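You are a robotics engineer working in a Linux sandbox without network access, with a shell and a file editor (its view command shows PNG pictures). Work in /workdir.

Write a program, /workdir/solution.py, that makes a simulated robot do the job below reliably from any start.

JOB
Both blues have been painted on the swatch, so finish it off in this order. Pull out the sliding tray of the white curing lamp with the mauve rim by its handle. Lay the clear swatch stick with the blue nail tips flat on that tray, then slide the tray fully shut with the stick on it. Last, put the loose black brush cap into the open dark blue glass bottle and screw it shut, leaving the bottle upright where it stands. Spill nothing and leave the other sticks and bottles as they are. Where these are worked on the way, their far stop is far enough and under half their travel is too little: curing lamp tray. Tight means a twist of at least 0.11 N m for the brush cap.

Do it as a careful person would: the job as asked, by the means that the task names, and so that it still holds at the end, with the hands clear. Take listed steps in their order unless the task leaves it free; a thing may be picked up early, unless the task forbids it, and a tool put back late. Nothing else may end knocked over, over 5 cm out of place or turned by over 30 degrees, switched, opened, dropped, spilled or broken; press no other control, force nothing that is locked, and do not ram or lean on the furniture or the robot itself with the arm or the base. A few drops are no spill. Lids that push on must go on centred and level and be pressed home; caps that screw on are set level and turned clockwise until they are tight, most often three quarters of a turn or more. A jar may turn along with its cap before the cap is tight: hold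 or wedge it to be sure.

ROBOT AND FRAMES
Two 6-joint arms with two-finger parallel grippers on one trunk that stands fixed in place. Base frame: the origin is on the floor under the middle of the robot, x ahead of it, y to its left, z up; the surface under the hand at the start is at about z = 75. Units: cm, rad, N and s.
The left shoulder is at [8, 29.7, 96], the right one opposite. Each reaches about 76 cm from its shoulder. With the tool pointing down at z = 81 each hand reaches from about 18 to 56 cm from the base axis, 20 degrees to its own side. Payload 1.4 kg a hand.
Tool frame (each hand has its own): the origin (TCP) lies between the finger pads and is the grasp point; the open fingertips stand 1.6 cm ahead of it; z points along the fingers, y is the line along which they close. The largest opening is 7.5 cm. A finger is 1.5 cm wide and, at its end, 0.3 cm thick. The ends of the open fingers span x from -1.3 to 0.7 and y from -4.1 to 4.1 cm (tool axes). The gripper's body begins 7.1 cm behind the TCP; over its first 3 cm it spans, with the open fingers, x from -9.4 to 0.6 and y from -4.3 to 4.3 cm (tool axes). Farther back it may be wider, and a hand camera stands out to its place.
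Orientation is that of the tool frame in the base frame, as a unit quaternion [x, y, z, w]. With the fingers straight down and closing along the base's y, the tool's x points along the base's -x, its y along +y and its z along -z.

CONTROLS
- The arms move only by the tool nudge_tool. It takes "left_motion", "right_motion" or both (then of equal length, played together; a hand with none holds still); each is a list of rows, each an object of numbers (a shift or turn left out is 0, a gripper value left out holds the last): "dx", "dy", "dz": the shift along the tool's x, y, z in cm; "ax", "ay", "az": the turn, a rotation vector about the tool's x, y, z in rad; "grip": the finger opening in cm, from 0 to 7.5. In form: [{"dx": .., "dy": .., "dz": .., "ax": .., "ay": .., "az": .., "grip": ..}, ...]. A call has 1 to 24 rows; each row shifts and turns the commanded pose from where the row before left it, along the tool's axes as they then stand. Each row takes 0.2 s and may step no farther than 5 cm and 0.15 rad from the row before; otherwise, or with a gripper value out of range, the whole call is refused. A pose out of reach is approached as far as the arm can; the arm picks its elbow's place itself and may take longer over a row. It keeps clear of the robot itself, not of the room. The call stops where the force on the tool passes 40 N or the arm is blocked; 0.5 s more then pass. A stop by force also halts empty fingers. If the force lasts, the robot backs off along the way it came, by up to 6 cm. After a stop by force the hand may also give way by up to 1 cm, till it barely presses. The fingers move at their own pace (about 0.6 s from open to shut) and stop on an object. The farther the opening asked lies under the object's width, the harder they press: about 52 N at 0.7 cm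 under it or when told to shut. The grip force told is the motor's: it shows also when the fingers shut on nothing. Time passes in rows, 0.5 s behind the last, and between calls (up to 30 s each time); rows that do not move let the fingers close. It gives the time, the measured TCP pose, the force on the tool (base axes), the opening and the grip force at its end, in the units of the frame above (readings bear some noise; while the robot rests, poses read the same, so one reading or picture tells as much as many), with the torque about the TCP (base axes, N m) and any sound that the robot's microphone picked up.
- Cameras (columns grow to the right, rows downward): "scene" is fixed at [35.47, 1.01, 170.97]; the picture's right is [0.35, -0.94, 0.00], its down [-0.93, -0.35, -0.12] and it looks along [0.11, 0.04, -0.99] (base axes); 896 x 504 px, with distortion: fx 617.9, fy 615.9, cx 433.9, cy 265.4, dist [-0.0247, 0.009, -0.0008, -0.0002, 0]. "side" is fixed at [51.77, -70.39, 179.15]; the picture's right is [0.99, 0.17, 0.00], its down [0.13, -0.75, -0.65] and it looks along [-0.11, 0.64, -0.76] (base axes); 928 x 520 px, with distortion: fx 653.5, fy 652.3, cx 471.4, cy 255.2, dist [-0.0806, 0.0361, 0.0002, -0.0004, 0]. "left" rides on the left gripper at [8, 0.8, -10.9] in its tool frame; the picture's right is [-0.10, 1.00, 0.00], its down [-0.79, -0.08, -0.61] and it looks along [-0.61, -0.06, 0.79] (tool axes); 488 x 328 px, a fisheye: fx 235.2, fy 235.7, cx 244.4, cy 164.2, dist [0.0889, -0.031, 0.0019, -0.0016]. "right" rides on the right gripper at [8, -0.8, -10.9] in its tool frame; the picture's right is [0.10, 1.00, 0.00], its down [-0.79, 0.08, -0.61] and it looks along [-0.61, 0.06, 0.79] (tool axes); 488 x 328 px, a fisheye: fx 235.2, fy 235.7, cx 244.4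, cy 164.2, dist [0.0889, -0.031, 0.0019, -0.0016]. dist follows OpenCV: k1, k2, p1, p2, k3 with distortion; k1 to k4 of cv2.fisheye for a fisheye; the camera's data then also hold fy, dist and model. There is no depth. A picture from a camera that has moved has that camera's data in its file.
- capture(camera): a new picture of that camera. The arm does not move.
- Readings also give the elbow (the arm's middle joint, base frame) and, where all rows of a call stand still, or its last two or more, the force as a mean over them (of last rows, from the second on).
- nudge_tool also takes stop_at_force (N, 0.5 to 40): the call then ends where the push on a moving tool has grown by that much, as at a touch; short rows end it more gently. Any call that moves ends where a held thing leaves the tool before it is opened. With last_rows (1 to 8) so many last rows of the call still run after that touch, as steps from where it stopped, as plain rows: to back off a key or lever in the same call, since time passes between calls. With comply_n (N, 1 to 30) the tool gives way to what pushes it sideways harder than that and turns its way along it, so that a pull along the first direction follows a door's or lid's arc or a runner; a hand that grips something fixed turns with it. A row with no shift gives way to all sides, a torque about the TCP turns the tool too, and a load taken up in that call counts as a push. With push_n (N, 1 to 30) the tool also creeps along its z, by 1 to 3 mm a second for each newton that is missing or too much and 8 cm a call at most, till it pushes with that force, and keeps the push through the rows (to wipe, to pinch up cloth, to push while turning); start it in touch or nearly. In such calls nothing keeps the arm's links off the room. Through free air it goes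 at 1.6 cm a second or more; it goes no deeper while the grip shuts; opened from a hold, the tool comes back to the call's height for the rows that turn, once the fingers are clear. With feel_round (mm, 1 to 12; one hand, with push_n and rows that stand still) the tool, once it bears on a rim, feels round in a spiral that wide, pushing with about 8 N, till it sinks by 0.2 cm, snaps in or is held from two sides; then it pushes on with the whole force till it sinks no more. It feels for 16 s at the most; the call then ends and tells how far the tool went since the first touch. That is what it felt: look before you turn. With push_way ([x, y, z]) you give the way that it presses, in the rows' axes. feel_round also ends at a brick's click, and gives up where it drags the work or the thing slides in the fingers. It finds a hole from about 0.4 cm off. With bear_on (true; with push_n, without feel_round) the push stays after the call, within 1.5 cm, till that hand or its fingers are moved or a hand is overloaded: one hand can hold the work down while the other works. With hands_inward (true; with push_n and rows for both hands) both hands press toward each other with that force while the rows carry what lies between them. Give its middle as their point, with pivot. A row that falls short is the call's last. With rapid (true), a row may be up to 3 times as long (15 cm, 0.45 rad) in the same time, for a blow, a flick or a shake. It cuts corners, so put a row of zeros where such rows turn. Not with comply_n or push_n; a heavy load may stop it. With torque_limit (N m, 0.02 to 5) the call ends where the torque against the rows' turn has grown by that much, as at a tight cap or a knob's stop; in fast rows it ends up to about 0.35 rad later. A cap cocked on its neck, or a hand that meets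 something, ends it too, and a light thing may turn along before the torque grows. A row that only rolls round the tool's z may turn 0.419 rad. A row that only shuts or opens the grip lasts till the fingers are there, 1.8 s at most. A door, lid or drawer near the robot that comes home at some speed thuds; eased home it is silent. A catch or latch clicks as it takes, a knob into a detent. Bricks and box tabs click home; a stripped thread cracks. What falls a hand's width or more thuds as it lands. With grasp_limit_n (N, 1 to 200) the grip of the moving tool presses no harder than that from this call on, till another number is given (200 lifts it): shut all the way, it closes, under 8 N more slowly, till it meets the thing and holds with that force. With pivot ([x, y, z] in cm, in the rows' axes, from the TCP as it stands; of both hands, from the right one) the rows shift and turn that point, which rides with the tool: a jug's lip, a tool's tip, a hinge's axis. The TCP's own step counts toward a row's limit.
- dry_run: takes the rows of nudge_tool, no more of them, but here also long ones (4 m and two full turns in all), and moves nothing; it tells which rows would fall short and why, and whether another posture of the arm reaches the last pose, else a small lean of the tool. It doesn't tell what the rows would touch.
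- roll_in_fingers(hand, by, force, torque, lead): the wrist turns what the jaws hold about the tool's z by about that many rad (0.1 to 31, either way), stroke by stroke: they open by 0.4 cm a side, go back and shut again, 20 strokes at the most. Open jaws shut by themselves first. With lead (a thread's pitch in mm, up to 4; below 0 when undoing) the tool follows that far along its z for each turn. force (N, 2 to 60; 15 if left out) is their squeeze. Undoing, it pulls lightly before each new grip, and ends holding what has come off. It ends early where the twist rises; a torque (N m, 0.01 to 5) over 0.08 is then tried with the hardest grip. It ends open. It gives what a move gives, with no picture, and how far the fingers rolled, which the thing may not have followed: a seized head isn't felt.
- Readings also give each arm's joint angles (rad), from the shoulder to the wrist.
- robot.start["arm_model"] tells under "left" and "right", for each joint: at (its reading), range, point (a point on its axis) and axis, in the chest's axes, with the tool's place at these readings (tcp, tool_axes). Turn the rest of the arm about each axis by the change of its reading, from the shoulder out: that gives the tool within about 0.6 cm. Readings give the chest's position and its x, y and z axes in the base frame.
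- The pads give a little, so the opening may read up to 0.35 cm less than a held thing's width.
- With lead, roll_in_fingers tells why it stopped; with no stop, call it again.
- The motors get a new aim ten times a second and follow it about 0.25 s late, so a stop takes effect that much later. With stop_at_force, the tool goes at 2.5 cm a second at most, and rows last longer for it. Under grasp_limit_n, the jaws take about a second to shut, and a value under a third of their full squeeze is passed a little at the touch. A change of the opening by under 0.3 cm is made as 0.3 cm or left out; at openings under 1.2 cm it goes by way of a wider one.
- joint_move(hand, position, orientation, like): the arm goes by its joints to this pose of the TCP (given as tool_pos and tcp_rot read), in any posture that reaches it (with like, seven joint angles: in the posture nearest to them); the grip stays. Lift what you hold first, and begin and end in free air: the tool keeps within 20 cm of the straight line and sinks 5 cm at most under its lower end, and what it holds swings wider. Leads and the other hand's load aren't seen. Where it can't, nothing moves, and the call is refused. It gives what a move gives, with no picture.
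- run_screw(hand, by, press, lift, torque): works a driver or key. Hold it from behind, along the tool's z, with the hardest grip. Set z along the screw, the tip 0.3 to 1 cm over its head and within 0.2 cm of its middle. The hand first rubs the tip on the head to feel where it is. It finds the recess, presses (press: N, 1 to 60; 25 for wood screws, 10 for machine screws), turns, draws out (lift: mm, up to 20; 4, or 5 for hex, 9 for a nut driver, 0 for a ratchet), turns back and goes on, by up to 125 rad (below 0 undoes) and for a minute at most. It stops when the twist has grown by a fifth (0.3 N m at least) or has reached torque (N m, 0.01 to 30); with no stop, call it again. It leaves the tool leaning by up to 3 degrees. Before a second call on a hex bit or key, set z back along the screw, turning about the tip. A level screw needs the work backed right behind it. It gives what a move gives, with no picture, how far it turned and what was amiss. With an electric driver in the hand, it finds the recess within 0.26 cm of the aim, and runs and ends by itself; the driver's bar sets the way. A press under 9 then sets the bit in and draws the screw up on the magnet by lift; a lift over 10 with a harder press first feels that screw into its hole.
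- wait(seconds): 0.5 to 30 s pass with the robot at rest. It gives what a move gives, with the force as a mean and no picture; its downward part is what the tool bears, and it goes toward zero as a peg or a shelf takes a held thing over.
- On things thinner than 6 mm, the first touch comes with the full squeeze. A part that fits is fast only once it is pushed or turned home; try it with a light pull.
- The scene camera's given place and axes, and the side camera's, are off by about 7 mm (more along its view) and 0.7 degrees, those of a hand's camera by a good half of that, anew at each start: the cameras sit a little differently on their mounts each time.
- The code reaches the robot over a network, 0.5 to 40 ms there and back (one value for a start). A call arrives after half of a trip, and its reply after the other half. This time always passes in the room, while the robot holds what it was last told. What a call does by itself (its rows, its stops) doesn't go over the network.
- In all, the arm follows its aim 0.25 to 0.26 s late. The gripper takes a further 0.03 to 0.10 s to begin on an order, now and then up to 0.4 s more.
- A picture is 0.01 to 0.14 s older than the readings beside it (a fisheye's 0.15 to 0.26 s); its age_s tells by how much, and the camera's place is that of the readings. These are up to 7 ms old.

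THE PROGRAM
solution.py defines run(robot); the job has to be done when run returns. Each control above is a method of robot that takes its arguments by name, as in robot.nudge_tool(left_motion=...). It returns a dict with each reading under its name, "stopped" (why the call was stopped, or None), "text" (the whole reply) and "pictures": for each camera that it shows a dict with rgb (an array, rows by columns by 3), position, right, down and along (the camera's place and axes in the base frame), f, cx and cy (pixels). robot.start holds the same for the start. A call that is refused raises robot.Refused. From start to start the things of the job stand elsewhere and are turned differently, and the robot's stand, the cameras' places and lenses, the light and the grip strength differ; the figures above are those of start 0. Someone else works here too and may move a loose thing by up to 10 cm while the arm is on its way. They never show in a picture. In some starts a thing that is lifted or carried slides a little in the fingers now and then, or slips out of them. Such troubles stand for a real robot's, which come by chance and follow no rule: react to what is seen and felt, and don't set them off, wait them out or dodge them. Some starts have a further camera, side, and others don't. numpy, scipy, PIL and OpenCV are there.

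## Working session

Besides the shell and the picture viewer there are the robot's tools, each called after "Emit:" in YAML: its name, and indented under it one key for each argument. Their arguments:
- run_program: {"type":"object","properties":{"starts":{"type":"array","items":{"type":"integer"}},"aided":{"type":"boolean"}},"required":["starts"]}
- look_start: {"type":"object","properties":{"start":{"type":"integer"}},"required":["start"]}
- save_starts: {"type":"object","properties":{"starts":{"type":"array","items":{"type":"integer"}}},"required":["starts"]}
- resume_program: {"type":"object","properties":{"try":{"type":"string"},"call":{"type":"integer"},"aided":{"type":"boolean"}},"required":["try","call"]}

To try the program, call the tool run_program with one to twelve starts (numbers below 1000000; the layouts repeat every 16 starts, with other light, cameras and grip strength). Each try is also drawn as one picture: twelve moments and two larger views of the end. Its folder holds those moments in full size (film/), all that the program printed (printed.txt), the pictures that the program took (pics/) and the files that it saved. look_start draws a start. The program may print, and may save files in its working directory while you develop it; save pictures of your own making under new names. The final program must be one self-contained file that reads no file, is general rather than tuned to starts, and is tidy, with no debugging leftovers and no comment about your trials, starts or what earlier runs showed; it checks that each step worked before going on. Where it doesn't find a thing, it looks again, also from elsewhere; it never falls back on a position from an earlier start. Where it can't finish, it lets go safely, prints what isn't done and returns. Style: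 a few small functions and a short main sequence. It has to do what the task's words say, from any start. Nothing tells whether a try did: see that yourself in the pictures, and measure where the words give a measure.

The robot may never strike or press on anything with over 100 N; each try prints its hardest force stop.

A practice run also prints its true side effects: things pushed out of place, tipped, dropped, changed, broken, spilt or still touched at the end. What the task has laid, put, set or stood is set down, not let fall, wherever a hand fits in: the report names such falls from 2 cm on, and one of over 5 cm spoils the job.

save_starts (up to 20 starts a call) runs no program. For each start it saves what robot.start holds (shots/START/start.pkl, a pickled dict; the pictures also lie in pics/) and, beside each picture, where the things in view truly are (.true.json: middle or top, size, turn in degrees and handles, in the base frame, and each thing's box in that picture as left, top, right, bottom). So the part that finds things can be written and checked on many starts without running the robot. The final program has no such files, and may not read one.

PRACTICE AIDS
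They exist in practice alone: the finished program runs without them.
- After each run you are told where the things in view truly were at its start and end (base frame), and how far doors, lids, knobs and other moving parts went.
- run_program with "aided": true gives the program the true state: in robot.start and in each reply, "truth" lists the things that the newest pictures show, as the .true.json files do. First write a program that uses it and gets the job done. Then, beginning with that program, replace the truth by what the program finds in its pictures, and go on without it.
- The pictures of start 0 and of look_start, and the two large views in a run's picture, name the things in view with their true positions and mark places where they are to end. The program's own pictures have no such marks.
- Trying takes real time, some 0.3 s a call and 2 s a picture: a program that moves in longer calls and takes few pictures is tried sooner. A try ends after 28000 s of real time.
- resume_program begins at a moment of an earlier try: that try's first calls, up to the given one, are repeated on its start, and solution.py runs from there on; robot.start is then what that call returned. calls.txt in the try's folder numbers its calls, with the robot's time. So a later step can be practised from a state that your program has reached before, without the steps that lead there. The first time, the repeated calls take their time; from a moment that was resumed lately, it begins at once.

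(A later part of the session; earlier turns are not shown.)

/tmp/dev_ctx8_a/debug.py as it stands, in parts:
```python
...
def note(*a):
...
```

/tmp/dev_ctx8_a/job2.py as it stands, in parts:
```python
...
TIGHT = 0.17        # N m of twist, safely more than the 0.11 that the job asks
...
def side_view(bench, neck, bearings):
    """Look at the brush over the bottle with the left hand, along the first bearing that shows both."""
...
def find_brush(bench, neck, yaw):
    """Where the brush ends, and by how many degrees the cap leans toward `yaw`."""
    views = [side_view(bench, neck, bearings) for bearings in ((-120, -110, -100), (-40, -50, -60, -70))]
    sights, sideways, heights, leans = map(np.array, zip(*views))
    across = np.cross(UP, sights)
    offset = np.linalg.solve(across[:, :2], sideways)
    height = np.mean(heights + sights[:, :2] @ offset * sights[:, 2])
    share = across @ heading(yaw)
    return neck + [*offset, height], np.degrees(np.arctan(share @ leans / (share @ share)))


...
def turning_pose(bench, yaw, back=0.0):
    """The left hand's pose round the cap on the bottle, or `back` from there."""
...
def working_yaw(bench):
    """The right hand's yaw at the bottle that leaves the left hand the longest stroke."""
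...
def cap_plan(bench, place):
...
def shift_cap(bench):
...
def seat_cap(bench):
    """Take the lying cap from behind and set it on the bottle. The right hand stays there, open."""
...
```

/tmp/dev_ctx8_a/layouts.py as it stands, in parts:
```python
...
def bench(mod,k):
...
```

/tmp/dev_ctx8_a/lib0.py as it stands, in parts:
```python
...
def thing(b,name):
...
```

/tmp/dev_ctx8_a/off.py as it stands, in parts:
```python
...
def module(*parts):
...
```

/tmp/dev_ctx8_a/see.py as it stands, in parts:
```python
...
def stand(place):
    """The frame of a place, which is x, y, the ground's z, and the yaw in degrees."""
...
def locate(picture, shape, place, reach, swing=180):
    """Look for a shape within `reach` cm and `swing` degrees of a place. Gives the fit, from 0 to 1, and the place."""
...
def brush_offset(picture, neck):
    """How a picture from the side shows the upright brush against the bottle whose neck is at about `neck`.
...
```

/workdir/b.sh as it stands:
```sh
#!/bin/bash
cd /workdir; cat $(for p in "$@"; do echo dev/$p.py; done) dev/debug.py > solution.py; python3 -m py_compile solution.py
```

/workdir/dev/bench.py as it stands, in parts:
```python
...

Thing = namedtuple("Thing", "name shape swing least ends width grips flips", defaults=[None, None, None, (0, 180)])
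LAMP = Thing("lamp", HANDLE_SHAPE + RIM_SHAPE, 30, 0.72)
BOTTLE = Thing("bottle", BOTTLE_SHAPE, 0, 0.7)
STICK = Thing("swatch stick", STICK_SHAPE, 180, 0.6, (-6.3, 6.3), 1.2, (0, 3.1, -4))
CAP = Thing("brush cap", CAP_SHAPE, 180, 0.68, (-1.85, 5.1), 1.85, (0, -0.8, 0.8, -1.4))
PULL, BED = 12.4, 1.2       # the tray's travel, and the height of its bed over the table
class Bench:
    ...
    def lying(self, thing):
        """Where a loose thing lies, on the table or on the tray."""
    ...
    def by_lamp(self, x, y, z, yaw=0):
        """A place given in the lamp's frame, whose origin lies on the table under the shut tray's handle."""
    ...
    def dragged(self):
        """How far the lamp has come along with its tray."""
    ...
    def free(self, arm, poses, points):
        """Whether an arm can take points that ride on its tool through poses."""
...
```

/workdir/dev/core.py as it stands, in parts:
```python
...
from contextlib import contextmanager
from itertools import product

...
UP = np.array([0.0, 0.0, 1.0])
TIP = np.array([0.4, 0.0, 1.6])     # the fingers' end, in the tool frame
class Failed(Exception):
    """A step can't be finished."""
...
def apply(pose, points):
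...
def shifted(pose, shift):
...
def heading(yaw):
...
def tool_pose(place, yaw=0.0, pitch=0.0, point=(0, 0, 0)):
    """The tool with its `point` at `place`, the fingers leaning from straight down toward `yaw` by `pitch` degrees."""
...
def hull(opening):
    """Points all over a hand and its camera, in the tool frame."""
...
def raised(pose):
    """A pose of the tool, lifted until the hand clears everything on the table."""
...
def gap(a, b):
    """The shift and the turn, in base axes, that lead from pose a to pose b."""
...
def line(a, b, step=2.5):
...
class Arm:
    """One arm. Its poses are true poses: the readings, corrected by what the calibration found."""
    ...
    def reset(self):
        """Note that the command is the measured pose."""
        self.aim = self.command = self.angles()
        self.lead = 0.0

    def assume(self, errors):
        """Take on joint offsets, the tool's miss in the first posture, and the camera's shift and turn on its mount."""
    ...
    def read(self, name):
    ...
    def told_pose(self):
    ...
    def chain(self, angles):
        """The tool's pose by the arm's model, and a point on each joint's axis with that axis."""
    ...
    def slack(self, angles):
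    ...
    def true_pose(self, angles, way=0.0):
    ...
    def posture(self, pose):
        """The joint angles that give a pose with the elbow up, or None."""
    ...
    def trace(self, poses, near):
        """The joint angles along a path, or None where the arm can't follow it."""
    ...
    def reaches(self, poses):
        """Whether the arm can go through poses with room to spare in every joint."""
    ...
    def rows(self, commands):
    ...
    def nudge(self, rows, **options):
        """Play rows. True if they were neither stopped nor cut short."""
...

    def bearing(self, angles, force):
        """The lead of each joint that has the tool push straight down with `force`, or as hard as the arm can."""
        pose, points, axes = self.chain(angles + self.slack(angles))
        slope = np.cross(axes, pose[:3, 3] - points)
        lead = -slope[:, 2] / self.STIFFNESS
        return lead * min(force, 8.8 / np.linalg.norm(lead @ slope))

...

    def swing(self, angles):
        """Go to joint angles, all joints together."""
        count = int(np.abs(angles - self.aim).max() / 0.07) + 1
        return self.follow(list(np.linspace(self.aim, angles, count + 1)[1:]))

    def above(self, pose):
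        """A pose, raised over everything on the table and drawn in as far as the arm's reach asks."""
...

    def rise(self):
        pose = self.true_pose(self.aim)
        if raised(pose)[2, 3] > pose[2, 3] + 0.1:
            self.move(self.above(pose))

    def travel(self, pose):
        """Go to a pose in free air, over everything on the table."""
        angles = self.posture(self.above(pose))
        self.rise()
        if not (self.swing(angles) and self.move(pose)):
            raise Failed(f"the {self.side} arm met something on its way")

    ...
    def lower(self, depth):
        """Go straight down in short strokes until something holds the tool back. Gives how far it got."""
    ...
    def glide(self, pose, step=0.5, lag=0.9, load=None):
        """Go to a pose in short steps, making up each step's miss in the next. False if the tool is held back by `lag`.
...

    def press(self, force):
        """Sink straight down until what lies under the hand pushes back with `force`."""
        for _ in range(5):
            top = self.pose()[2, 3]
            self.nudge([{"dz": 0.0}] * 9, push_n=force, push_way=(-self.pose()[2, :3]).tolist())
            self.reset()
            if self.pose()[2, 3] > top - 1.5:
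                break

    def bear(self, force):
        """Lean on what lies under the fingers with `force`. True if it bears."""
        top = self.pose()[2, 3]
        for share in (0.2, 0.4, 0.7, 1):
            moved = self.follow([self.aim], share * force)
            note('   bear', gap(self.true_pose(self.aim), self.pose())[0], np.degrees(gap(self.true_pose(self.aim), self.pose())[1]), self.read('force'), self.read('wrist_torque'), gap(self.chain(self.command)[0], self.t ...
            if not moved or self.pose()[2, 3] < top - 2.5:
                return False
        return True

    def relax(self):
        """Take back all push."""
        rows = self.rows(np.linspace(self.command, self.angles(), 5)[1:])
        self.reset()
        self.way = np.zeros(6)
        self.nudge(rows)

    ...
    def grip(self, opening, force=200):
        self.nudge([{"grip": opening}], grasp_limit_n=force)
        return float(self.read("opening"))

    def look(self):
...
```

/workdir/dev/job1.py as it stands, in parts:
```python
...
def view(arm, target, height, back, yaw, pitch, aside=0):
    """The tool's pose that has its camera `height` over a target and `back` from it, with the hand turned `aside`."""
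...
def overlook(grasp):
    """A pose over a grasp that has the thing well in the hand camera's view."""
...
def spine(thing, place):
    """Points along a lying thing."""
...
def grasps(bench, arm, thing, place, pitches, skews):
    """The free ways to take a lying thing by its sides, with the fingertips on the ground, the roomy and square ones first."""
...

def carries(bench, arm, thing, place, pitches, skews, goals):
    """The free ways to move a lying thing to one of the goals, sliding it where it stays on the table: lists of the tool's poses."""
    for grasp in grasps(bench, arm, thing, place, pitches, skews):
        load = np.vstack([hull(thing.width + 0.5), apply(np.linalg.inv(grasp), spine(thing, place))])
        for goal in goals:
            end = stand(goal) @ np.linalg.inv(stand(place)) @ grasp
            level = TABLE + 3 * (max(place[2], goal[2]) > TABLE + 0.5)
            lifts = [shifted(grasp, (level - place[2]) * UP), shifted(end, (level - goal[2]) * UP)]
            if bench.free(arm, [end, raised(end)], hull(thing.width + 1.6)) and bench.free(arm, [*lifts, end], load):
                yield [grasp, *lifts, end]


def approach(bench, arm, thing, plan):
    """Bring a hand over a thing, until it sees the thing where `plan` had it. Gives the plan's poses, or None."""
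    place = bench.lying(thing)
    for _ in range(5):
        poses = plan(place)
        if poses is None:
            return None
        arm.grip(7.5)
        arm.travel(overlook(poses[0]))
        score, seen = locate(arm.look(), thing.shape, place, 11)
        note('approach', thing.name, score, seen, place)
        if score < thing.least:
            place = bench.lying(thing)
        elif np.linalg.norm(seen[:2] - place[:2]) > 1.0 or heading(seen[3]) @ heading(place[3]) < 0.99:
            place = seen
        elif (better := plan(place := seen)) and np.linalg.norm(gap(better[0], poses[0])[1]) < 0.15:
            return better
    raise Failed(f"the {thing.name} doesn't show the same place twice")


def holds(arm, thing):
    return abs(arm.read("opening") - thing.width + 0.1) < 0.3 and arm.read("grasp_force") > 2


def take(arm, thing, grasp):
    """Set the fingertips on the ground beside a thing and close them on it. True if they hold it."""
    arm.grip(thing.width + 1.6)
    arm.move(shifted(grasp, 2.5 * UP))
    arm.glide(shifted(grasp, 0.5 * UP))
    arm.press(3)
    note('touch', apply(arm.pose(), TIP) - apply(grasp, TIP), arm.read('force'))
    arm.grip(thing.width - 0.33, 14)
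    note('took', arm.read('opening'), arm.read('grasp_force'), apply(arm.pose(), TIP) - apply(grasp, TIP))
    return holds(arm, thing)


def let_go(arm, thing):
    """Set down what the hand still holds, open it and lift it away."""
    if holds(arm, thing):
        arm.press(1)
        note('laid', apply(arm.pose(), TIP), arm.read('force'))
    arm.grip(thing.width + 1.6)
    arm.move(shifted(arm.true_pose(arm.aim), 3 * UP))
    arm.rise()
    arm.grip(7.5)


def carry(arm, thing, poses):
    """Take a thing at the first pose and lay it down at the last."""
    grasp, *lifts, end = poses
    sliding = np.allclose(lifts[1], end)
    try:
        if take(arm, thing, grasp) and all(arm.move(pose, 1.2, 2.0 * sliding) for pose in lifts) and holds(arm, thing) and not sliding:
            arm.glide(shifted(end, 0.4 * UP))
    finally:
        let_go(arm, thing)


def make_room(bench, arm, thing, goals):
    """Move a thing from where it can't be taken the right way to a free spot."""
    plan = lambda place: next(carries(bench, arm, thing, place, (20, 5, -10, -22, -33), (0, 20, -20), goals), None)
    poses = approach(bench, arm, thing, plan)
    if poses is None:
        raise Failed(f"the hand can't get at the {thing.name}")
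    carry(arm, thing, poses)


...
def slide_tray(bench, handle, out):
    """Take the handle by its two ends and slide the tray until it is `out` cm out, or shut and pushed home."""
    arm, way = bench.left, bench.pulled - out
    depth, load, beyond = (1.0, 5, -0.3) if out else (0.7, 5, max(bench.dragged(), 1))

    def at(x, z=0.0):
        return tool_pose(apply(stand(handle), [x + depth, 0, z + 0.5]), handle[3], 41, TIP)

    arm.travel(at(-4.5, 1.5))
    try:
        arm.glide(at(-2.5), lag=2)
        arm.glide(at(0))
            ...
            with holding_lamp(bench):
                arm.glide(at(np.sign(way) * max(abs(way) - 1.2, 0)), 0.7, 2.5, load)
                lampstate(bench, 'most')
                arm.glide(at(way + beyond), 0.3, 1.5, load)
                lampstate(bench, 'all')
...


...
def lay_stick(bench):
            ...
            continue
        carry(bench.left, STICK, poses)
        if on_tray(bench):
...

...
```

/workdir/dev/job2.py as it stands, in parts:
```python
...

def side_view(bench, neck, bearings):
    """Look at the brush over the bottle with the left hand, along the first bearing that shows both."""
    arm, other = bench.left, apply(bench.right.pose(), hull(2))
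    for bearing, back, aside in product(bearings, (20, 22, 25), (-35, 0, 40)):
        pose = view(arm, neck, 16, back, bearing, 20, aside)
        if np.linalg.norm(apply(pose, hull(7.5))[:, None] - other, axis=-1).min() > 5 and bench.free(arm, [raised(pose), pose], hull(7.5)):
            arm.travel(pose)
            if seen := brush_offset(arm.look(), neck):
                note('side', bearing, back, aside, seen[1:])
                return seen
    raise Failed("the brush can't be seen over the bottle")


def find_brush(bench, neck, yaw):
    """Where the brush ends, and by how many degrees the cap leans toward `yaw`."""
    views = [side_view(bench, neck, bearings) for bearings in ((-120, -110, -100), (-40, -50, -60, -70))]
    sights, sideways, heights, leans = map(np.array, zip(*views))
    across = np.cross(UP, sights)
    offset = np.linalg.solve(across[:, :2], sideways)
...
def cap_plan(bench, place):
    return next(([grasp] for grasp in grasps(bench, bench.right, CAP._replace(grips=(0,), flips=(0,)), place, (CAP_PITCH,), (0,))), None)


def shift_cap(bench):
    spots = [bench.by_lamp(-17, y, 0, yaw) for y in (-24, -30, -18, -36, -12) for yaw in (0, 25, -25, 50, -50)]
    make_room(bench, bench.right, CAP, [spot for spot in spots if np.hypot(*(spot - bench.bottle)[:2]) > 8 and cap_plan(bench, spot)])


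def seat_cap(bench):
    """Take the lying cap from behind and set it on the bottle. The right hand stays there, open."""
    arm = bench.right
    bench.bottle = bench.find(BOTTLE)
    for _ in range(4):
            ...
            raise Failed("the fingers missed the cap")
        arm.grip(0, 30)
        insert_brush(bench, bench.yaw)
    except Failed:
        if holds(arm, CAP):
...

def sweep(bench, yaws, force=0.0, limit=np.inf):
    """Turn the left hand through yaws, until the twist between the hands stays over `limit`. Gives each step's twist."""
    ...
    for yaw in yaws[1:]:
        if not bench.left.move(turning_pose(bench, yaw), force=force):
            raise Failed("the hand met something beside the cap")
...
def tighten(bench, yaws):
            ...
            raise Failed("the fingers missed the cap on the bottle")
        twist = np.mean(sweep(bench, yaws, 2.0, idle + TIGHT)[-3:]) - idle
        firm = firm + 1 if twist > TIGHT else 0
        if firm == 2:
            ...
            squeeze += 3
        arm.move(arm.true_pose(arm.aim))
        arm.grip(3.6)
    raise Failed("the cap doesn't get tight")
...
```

```bash
cd /workdir && python3 - <<'E'
def edit(p,*pairs):
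    s=open(p).read()
    for a,b in pairs:
        assert s.count(a)==1,(p,a,s.count(a))
        s=s.replace(a,b)
    open(p,'w').write(s)
def between(p,a,b):
    s=open(p).read(); i=s.index(a); return s[i:s.index(b,i)]
c='dev/core.py'
edit(c,
('''        self.aim = self.command = self.angles()
        self.lead = 0.0
''','''        self.aim = self.command = self.angles()
        self.force = self.lead = 0.0    # how hard the tool is to bear down, and the joints' lead that does it
'''),
(between(c,'    def bearing(','    def swing('),'''    def bearing(self, angles):
        """The lead of each joint that has the tool push straight down with its force, or as hard as the arm can."""
        pose, points, axes = self.chain(angles + self.slack(angles))
        slope = np.cross(axes, pose[:3, 3] - points)
        lead = -slope[:, 2] / self.STIFFNESS
        return lead * min(self.force, 7.9 / np.linalg.norm(lead @ slope))

    def follow(self, path):
        """Move through joint angles, each command leading by its joint's friction. True if nothing stopped it."""
        commands, command = [], self.command
        for angles in path:
            way, lead = np.clip(self.way + (angles - self.aim) / 0.003, -1, 1), self.bearing(angles)
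            command = command + angles - self.aim + self.FRICTION * (way - self.way) + lead - self.lead
            commands.append(command)
            self.aim, self.way, self.lead = angles, way, lead
        rows, self.command = self.rows(commands), command
        return self.nudge(rows)

    def move(self, pose, step=2.5):
        """Go straight to a pose. True if nothing stopped it."""
        path = self.trace(line(self.true_pose(self.aim), pose, step), self.aim)
        if path is None:
            raise Failed(f"the {self.side} arm can't reach there")
        return self.follow(path)

'''),
(between(c,'    def rise(','    def travel('),'''    def rise(self):
        """Lift the hand over everything on the table: straight up if it can, else by the shoulder."""
        pose = self.true_pose(self.aim)
        if raised(pose)[2, 3] > pose[2, 3] + 0.1:
            try:
                self.move(self.above(pose))
            except Failed:
                self.swing(np.clip(self.aim - [0, 0.25, 0, 0, 0, 0], self.low, self.high))

'''),
(between(c,'    def press(','    def relax('),'''    def bear(self, force):
        """Bear down with `force` from now on. False if the tool sinks, with nothing under it."""
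        top = self.pose()[2, 3]
        for self.force in np.linspace(self.force, force, int(np.ceil(abs(force - self.force) / 2.3)) + 1)[1:]:
            moved = self.follow([self.aim])
            note('   bear', gap(self.true_pose(self.aim), self.pose())[0], np.degrees(gap(self.true_pose(self.aim), self.pose())[1]), self.read('force'), self.read('wrist_torque'), gap(self.chain(self.command)[0], self.told_pose())[0])
            if not moved or self.pose()[2, 3] < top - 2.5:
                return False
        return True

'''),
('''        self.nudge([{"grip": opening}], grasp_limit_n=force)
''','''        """Move the fingers, pressing no harder than `force`, and give them time to get there. Gives their opening."""
        self.nudge([{"grip": opening}], grasp_limit_n=force)
        if self.read("grasp_force") < 2 and abs(self.read("opening") - opening) > 0.2:
            note('slow fingers', opening, self.read("opening"))
            self.nudge([{"grip": opening}] * 6)
'''))
j='dev/job1.py'
edit(j,
(between(j,'def carries(','def holds('),'''def carries(bench, arm, thing, place, pitches, skews, goals):
    """The free ways to move a lying thing to one of the goals: the tool's poses to take it and to lay it."""
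    for grasp in grasps(bench, arm, thing, place, pitches, skews):
        load = np.vstack([hull(thing.width + 0.5), apply(np.linalg.inv(grasp), spine(thing, place))])
        for goal in goals:
            end = stand(goal) @ np.linalg.inv(stand(place)) @ grasp
            if bench.free(arm, [end, raised(end)], hull(thing.width + 1.6)) and bench.free(arm, [*lifted(thing, grasp, end), end], load):
                yield grasp, end


def lifted(thing, grasp, end):
    """The poses over `grasp` and `end` between which a thing is carried. A flat one that stays on the table is slid."""
    step = end[2, 3] - grasp[2, 3]
    lift = 0.0 if thing.flat and abs(step) < 0.5 else 1.8
    return shifted(grasp, (max(step, 0) + lift) * UP), shifted(end, (max(-step, 0) + lift) * UP)


def approach(bench, arm, thing, plan):
    """Bring a hand over a thing, until it sees the thing where `plan` had it. Gives the plan's poses, or None."""
    place = bench.lying(thing)
    for _ in range(5):
        if not (poses := plan(place)):
            return None
        arm.grip(7.5)
        arm.travel(overlook(poses[0]))
        score, seen = locate(arm.look(), thing.shape, place, 11)
        note('approach', thing.name, score, seen, place)
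        if score > thing.least and np.linalg.norm(spine(thing, seen) - spine(thing, place), axis=1).max() < 0.6:
            return stand(seen) @ np.linalg.inv(stand(place)) @ poses[0], *poses[1:]
        place = seen if score > thing.least else bench.lying(thing)
    raise Failed(f"the {thing.name} doesn't show the same place twice")


'''),
(between(j,'def take(','def make_room('),'''def take(arm, thing, grasp):
    """Set the fingertips on the ground beside a thing and close them on it. True if they hold it."""
    arm.grip(thing.width + 1.6)
    arm.move(shifted(grasp, 2.5 * UP))
    arm.glide(shifted(grasp, 0.5 * UP))
    arm.move(shifted(grasp, -0.2 * UP), 0.25)
    arm.bear(2)
    note('touch', apply(arm.pose(), TIP) - apply(grasp, TIP), arm.read('force'))
    arm.grip(thing.width - 0.33, 14)
    note('took', arm.read('opening'), arm.read('grasp_force'), apply(arm.pose(), TIP) - apply(grasp, TIP))
    return holds(arm, thing)


def let_go(arm, thing):
    """Set down what the hand still holds, open it and lift it away."""
    if holds(arm, thing):
        arm.bear(0)
        arm.lower(6)
        note('laid', apply(arm.pose(), TIP), arm.read('force'))
    arm.grip(thing.width + 1.6)
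    arm.bear(0)
    arm.move(shifted(arm.true_pose(arm.aim), 3 * UP))
    arm.rise()
    arm.grip(7.5)


def carry(arm, thing, grasp, end):
    """Take a thing at one pose and lay it down at another."""
    over_grasp, over_end = lifted(thing, grasp, end)
    try:
        if take(arm, thing, grasp):
            sliding = over_end[2, 3] < end[2, 3] + 0.5
            arm.bear(1.5 if sliding else 0)
            if arm.move(over_grasp, 1.2) and arm.move(over_end, 1.2) and holds(arm, thing) and not sliding:
                arm.glide(shifted(end, 0.6 * UP))
    finally:
        let_go(arm, thing)


'''),
('''    carry(arm, thing, poses)
''','''    carry(arm, thing, *poses)
'''),
('carry(bench.left, STICK, poses)','carry(bench.left, STICK, *poses)'),
('''    depth, load, beyond = (1.0, 5, -0.3) if out else (0.7, 5, max(bench.dragged(), 1))''','''    depth, force, beyond = (1.0, 6.5, -0.3) if out else (0.7, 2, max(bench.dragged(), 1))'''),
('''                arm.glide(at(np.sign(way) * max(abs(way) - 1.2, 0)), 0.7, 2.5, load)''','''                arm.bear(force)
                arm.glide(at(np.sign(way) * max(abs(way) - 1.2, 0)), 0.7, 2.5, 4.5)'''),
('''0.3, 1.5, load)''','''0.3, 1.5, 4.5)'''),
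)
edit('dev/bench.py',
('"name shape swing least ends width grips flips", defaults=[None, None, None, (0, 180)]','"name shape swing least ends width flat grips flips", defaults=[None] * 4 + [(0, 180)]'),
('1.2, (0, 3.1, -4))','1.2, True, (0, 3.1, -4))'),('1.85, (0, -0.8,','1.85, False, (0, -0.8,'))
k='dev/job2.py'
edit(k,
(between(k,'def side_view(','def find_brush('),'''def side_view(bench, neck, bearings):
    """Look at the brush over the bottle with the left hand, along the first bearing that shows both."""
    arm, other = bench.left, apply(bench.right.pose(), hull(2))
    for bearing, back, aside in product(bearings, (20, 22, 25), (-35, 0, 40)):
        pose = view(arm, neck, 16, back, bearing, 20, aside)
        away = shifted(raised(pose), [0, 11, 0])
        if np.linalg.norm(apply(pose, hull(7.5))[:, None] - other, axis=-1).min() > 5 and bench.free(arm, [away, pose], hull(7.5)):
            arm.travel(away)
            arm.move(pose)
            seen = brush_offset(arm.look(), neck)
            arm.move(away)
            if seen:
                note('side', bearing, back, aside, seen[1:])
                return seen
    raise Failed("the brush can't be seen over the bottle")


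'''),
('''    return next(([grasp] for grasp''','''    return next(((grasp,) for grasp'''),
(between(k,'def shift_cap(','def seat_cap('),'''def shift_cap(bench):
    """Move the cap to a spot with room to take it from behind."""
    spots = [bench.by_lamp(x, y, 0, yaw) for yaw in (0, 25, -25, 50, -50) for y in (-24, -30, -18, -36, -12) for x in (-17, -14)]
    spots = [spot for spot in spots if np.hypot(*(spot - bench.bottle)[:2]) > 8]
    roomy = (spot for spot in spots if all(cap_plan(bench, spot + [x, y, 0, 0]) for x in (-1, 1) for y in (-1, 1)))
    make_room(bench, bench.right, CAP, list(islice(roomy, 10)))


'''),
('''        arm.grip(0, 30)
        insert_brush''','''        arm.grip(0, 30)
        arm.bear(0)
        insert_brush'''),
('''def sweep(bench, yaws, force=0.0, limit=np.inf):''','''def sweep(bench, yaws, limit=np.inf):'''),
('''turning_pose(bench, yaw), force=force)''','''turning_pose(bench, yaw))'''),
('''        twist = np.mean(sweep(bench, yaws, 2.0, idle + TIGHT)[-3:]) - idle
''','''        arm.bear(2)
        twist = np.mean(sweep(bench, yaws, idle + TIGHT)[-3:]) - idle
'''),
('''        arm.move(arm.true_pose(arm.aim))
''','''        arm.bear(0)
'''))
edit(c,('from itertools import product','from itertools import islice, product'))
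E
cat dev/mc_cap.py; cat dev/off.py | head -60
```

```text
import sys,re; sys.path.insert(0,'/workdir')
from dev.layouts import *
from itertools import product
mod=module('core','calib','see','bench','job1','job2'); UP=mod.UP
class Got(Exception): pass
def fake_approach(b,arm,thing,plan):
    P=plan(b.place)
    if P: raise Got(yp(P[0]))
mod.approach=fake_approach
rng=np.random.default_rng(int(sys.argv[1]))
for k in range(int(sys.argv[1]),16,2):
  out=[]
  for rep in range(int(sys.argv[2])):
    b,_,place=bench(mod,k)
    for a in b.arms: a.assume(rng.normal(size=15)*a.SPREAD*.7)
    tag=''; place=place+np.r_[rng.normal(size=2)*.25,0,0]
    if rep<4: pass
    elif rep%2:
        while True:
            p=place+np.r_[rng.uniform(3,10)*mod.heading(rng.uniform(0,360)),rng.normal()*25]
            if p[0]>22 and b.clear(mod.spine(mod.CAP,p)): break
        place=p; tag='cap(%.0f,%.0f,%.0f)'%tuple(p[[0,1,3]])
    elif rep:
        B=b.bottle.copy()
        while True:
            b.bottle=B+np.r_[rng.uniform(3,10)*mod.heading(rng.uniform(0,360)),0]
            if b.bottle[0]>22 and b.clear(mod.spine(mod.CAP,place)): break
        tag='bot(%.0f,%.0f)'%tuple(b.bottle[:2])
    t0=time.time(); res='D'
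    if mod.cap_plan(b,place) is None:
        b.place=place
        try: mod.shift_cap(b)
        except Got as e: res=str(e)
        except mod.Failed: res='FAIL'
    try: y=mod.working_yaw(b); res+='' if y==-75 else 'y%d'%y
    except mod.Failed: res+=' NOYAW'
    out.append(tag*('FAIL' in res or 'NOY' in res)+res+('(%.0fs)'%(time.time()-t0))*(time.time()-t0>4))
  print(k,' '.join(out),flush=True)
import sys,pickle,types,glob; sys.path.insert(0,'/workdir')
import numpy as np
np.set_printoptions(precision=2,suppress=True,linewidth=170)
def module(*parts):
    m=types.ModuleType('sol'); m.__dict__['note']=lambda *a:None; m.__dict__['keep']=lambda *a:None
    for p in parts: exec(compile(open(f'/workdir/dev/{p}.py').read(),f'/workdir/dev/{p}.py','exec'),m.__dict__)
    return m
class Fake:
    def __init__(s,start): s.start=start
```

```bash
cd /workdir && python3 - <<'E'
s=open('dev/core.py').read()
s=s.replace('''        for self.force in np.linspace(self.force, force, int(np.ceil(abs(force - self.force) / 2.3)) + 1)[1:]:
            moved''','''        while self.force != force:
            self.force = np.clip(force, self.force - 2.3, self.force + 2.3)
            moved''')
open('dev/core.py','w').write(s)
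E
cat dev/layouts.py | head -30; cat > dev/mc_side.py <<'E'
import sys,re; sys.path.insert(0,'/workdir')
from dev.layouts import *
from itertools import product
mod=module('core','calib','see','bench','job1','job2'); UP=mod.UP
rng=np.random.default_rng(int(sys.argv[1]))
for k in range(int(sys.argv[1]),16,2):
  out=[]
  for rep in range(int(sys.argv[2])):
    b,_,place=bench(mod,k)
    for a in b.arms: a.assume(rng.normal(size=15)*a.SPREAD*.7)
    if rep>1:
        B=b.bottle.copy()
        while True:
            b.bottle=B+np.r_[rng.uniform(3,10)*mod.heading(rng.uniform(0,360)),0]
            if b.bottle[0]>22: break
    try: yaw=mod.working_yaw(b)
    except mod.Failed: out.append('NOYAW(%.0f,%.0f)'%tuple(b.bottle[:2])); continue
    neck=b.bottle[:3]+5.2*UP; brush=mod.apply(mod.IN_HAND,[5.1,0,0])
    R=mod.tool_pose(neck+.6*UP,yaw,-50,brush); other=mod.apply(R,mod.hull(2)); arm=b.left
    ok=b.right.reaches([b.right.above(mod.shifted(R,2.4*UP)),mod.shifted(R,-5*UP)]) if b.right.posture(mod.shifted(R,2.4*UP)) is not None else False
    got=[];n=[]
    for bearings in ((-120,-110,-100),(-40,-50,-60,-70)):
        c=[]
        for bearing,back,aside in product(bearings,(20,22,25),(-35,0,40)):
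            pose=mod.view(arm,neck,16,back,bearing,20,aside); away=mod.shifted(mod.raised(pose),[0,11,0])
            if np.linalg.norm(mod.apply(pose,mod.hull(7.5))[:,None]-other,axis=-1).min()>5 and b.free(arm,[away,pose],mod.hull(7.5)): c.append((away,pose,bearing))
            if len(c)>2: break
        n.append(len(c)); got+=c[:1]
    d=0
    if len(got)==2:
        q=[arm.posture(g[0]) for g in got]
        P=[arm.true_pose(a) for a in np.linspace(*q,25)]+mod.line(*got[0][:2])+mod.line(*got[1][:2])
        d=min(np.linalg.norm(mod.apply(p,mod.hull(7.5))[:,None]-other,axis=-1).min() for p in P)
    out.append('%s%d%d/%.0f'%('' if ok else 'NOREACH',*n,d)+('(%.0f,%.0f)'%tuple(b.bottle[:2]) if min(n)==0 or not ok else ''))
  print(k,' '.join(out),flush=True)
E
(python3 dev/mc_side.py 0 8 > /tmp/s0 2>&1 & python3 dev/mc_side.py 1 8 > /tmp/s1 2>&1; wait); cat /tmp/s0 /tmp/s1; (python3 dev/mc_cap.py 0 10 > /tmp/s0 2>&1 & python3 dev/mc_cap.py 1 10 > /tmp/s1 2>&1; wait); cat /tmp/s0 /tmp/s1
```

```text
import sys,time; sys.path.insert(0,'/workdir')
from dev.off import *
from showlog import load
LAY=[(61.8,14.5,45.8,19.4,-151,46.3,1.4),(61.8,4.5,30.8,6.5,-102,32,-10.4),(61.8,9.5,32.1,6.1,-165,43.3,-6.2),(61.8,14.5,35.1,25.3,-42,39.4,-16.6),(61.8,9.5,34,10.5,149,31.8,-7.5),(61.8,4.5,28.2,13.2,93,31.5,-14.3),(61.8,14.5,35.9,24.7,13,39.3,-1.8),(61.8,9.5,38.2,20.4,-88,36.6,-9.5),(56.8,9.5,25.8,4,-41,32.8,-10.2),(56.8,9.5,23.9,11.5,34,35.9,-10.5),(61.8,4.5,47,8.5,-5,38.9,-9.5),(56.8,4.5,38.9,11,16,30.9,-24.7),(61.8,9.5,46.4,11.6,104,35.9,-4.1),(61.8,9.5,44.6,18.4,121,37.5,-18.3),(61.8,9.5,27.3,14.4,125,40.8,-3.5),(56.8,9.5,39.5,5.4,152,42.4,-20.7)]
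start=load('014_start0')[0][2]
def bench(mod,k):
    b=mod.Bench(Fake(start)); hx,hy,sx,sy,syaw,bx,by=LAY[k]
    b.lamp=np.array([hx-.3,hy,75,0]); b.bottle=np.array([bx,by,75,0])
    return b,np.array([sx,sy,75,syaw]),np.array([hx-21.75,hy-24.7,75,0])
def yp(T): return '%.0f/%.0f'%(np.degrees(np.arctan2(-T[0,1],T[1,1])),np.degrees(np.arctan2(-T[2,0],-T[2,2])))
0 33/6 33/5 13/5 33/5 13/5 NOYAW(49,8) 13/5 03/0(51,-3)
2 33/5 33/5 NOREACH03/0(52,-11) 33/5 03/0(48,-15) 13/6 33/6 13/5
4 33/5 33/6 33/6 33/7 33/6 33/5 33/5 33/7
6 33/5 33/6 33/5 33/6 33/6 33/5 33/5 33/6
8 33/6 33/6 33/6 33/5 33/7 33/6 33/5 33/5
10 33/5 33/5 13/6 23/7 33/5 33/5 33/7 33/5
12 33/5 33/6 33/5 33/6 33/6 33/5 33/5 33/5
14 33/5 33/5 33/6 13/5 33/5 33/7 33/6 03/0(49,-8)
1 33/6 33/5 33/6 33/6 33/6 33/7 33/5 33/6
3 33/5 33/6 33/5 03/0(45,-18) 13/5 33/7 13/5 33/7
5 33/7 33/7 33/6 33/6 33/6 33/5 33/5 33/5
7 33/7 33/7 33/5 33/6 33/7 33/7 33/5 33/7
9 33/6 33/7 33/5 33/7 33/6 33/6 33/7 33/5
11 33/7 33/7 33/7 33/7 33/5 23/7 33/7 33/6
13 33/7 33/7 33/7 13/9 33/7 33/7 33/7 03/0(47,-18)
15 33/6 33/5 03/0(48,-19) 33/6 NOREACH03/0(45,-19) 33/5 33/7 33/5
0 D D D D D D D D D D
2 D D D D Dy-90 D bot(39,-13)FAIL -29/20 D D
4 D D D Dy-90 bot(28,-0)D NOYAW D D -26/20 Dy-90 D
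6 D D D D D 8/20 D 13/20 D D
8 -0/5y-90 -0/5y-90 -0/5y-90 -0/-10y-90 -0/5y-90 -14/20y-90 -0/5 8/5y-90 -0/5 -7/-10y-90
10 D D D D D D -0/20 D D D
12 D D D D Dy-60 D D -16/20 D D
14 D D D D D D D -13/20 D -22/20
1 Dy-90 Dy-90 Dy-90 Dy-90 Dy-90 Dy-90 D Dy-90 D Dy-90
3 D D D D 20/20 D Dy-90 D D 12/20
5 Dy-90 Dy-90 Dy-90 Dy-90 Dy-90 Dy-90 Dy-90 18/5y-90 D -31/5y-90
7 D D D D D -48/5 D D Dy-90 -12/20
9 -0/5 -0/5 -0/5 -0/5 -0/20 -15/5 -0/5 cap(27,-17,-25)FAIL -0/5 8/5
11 -0/5y-90 -0/5y-90 -0/20y-90 -0/5y-90 -0/5 -31/20y-90 -0/5y-90 -13/5y-90 -0/5 34/20y-90
13 -0/5 -0/5 -0/5 -0/5 bot(42,-18)FAIL D Dy-90 31/5 20/5 D
15 -0/5 -0/5 -0/5 -0/5 -0/5y-90 16/5 -0/5 38/-10 -0/5y-90 -34/-10
```

```bash
cd /workdir && sed -i 's/((-120, -110, -100), (-40, -50, -60, -70))/((-120, -110, -100, -90, -80), (-40, -50, -30, -60))/' dev/job2.py && ./b.sh core calib see bench job1 job2 main && python3 -m pyflakes solution.py 2>/dev/null | head
```

```text
(no output)
```

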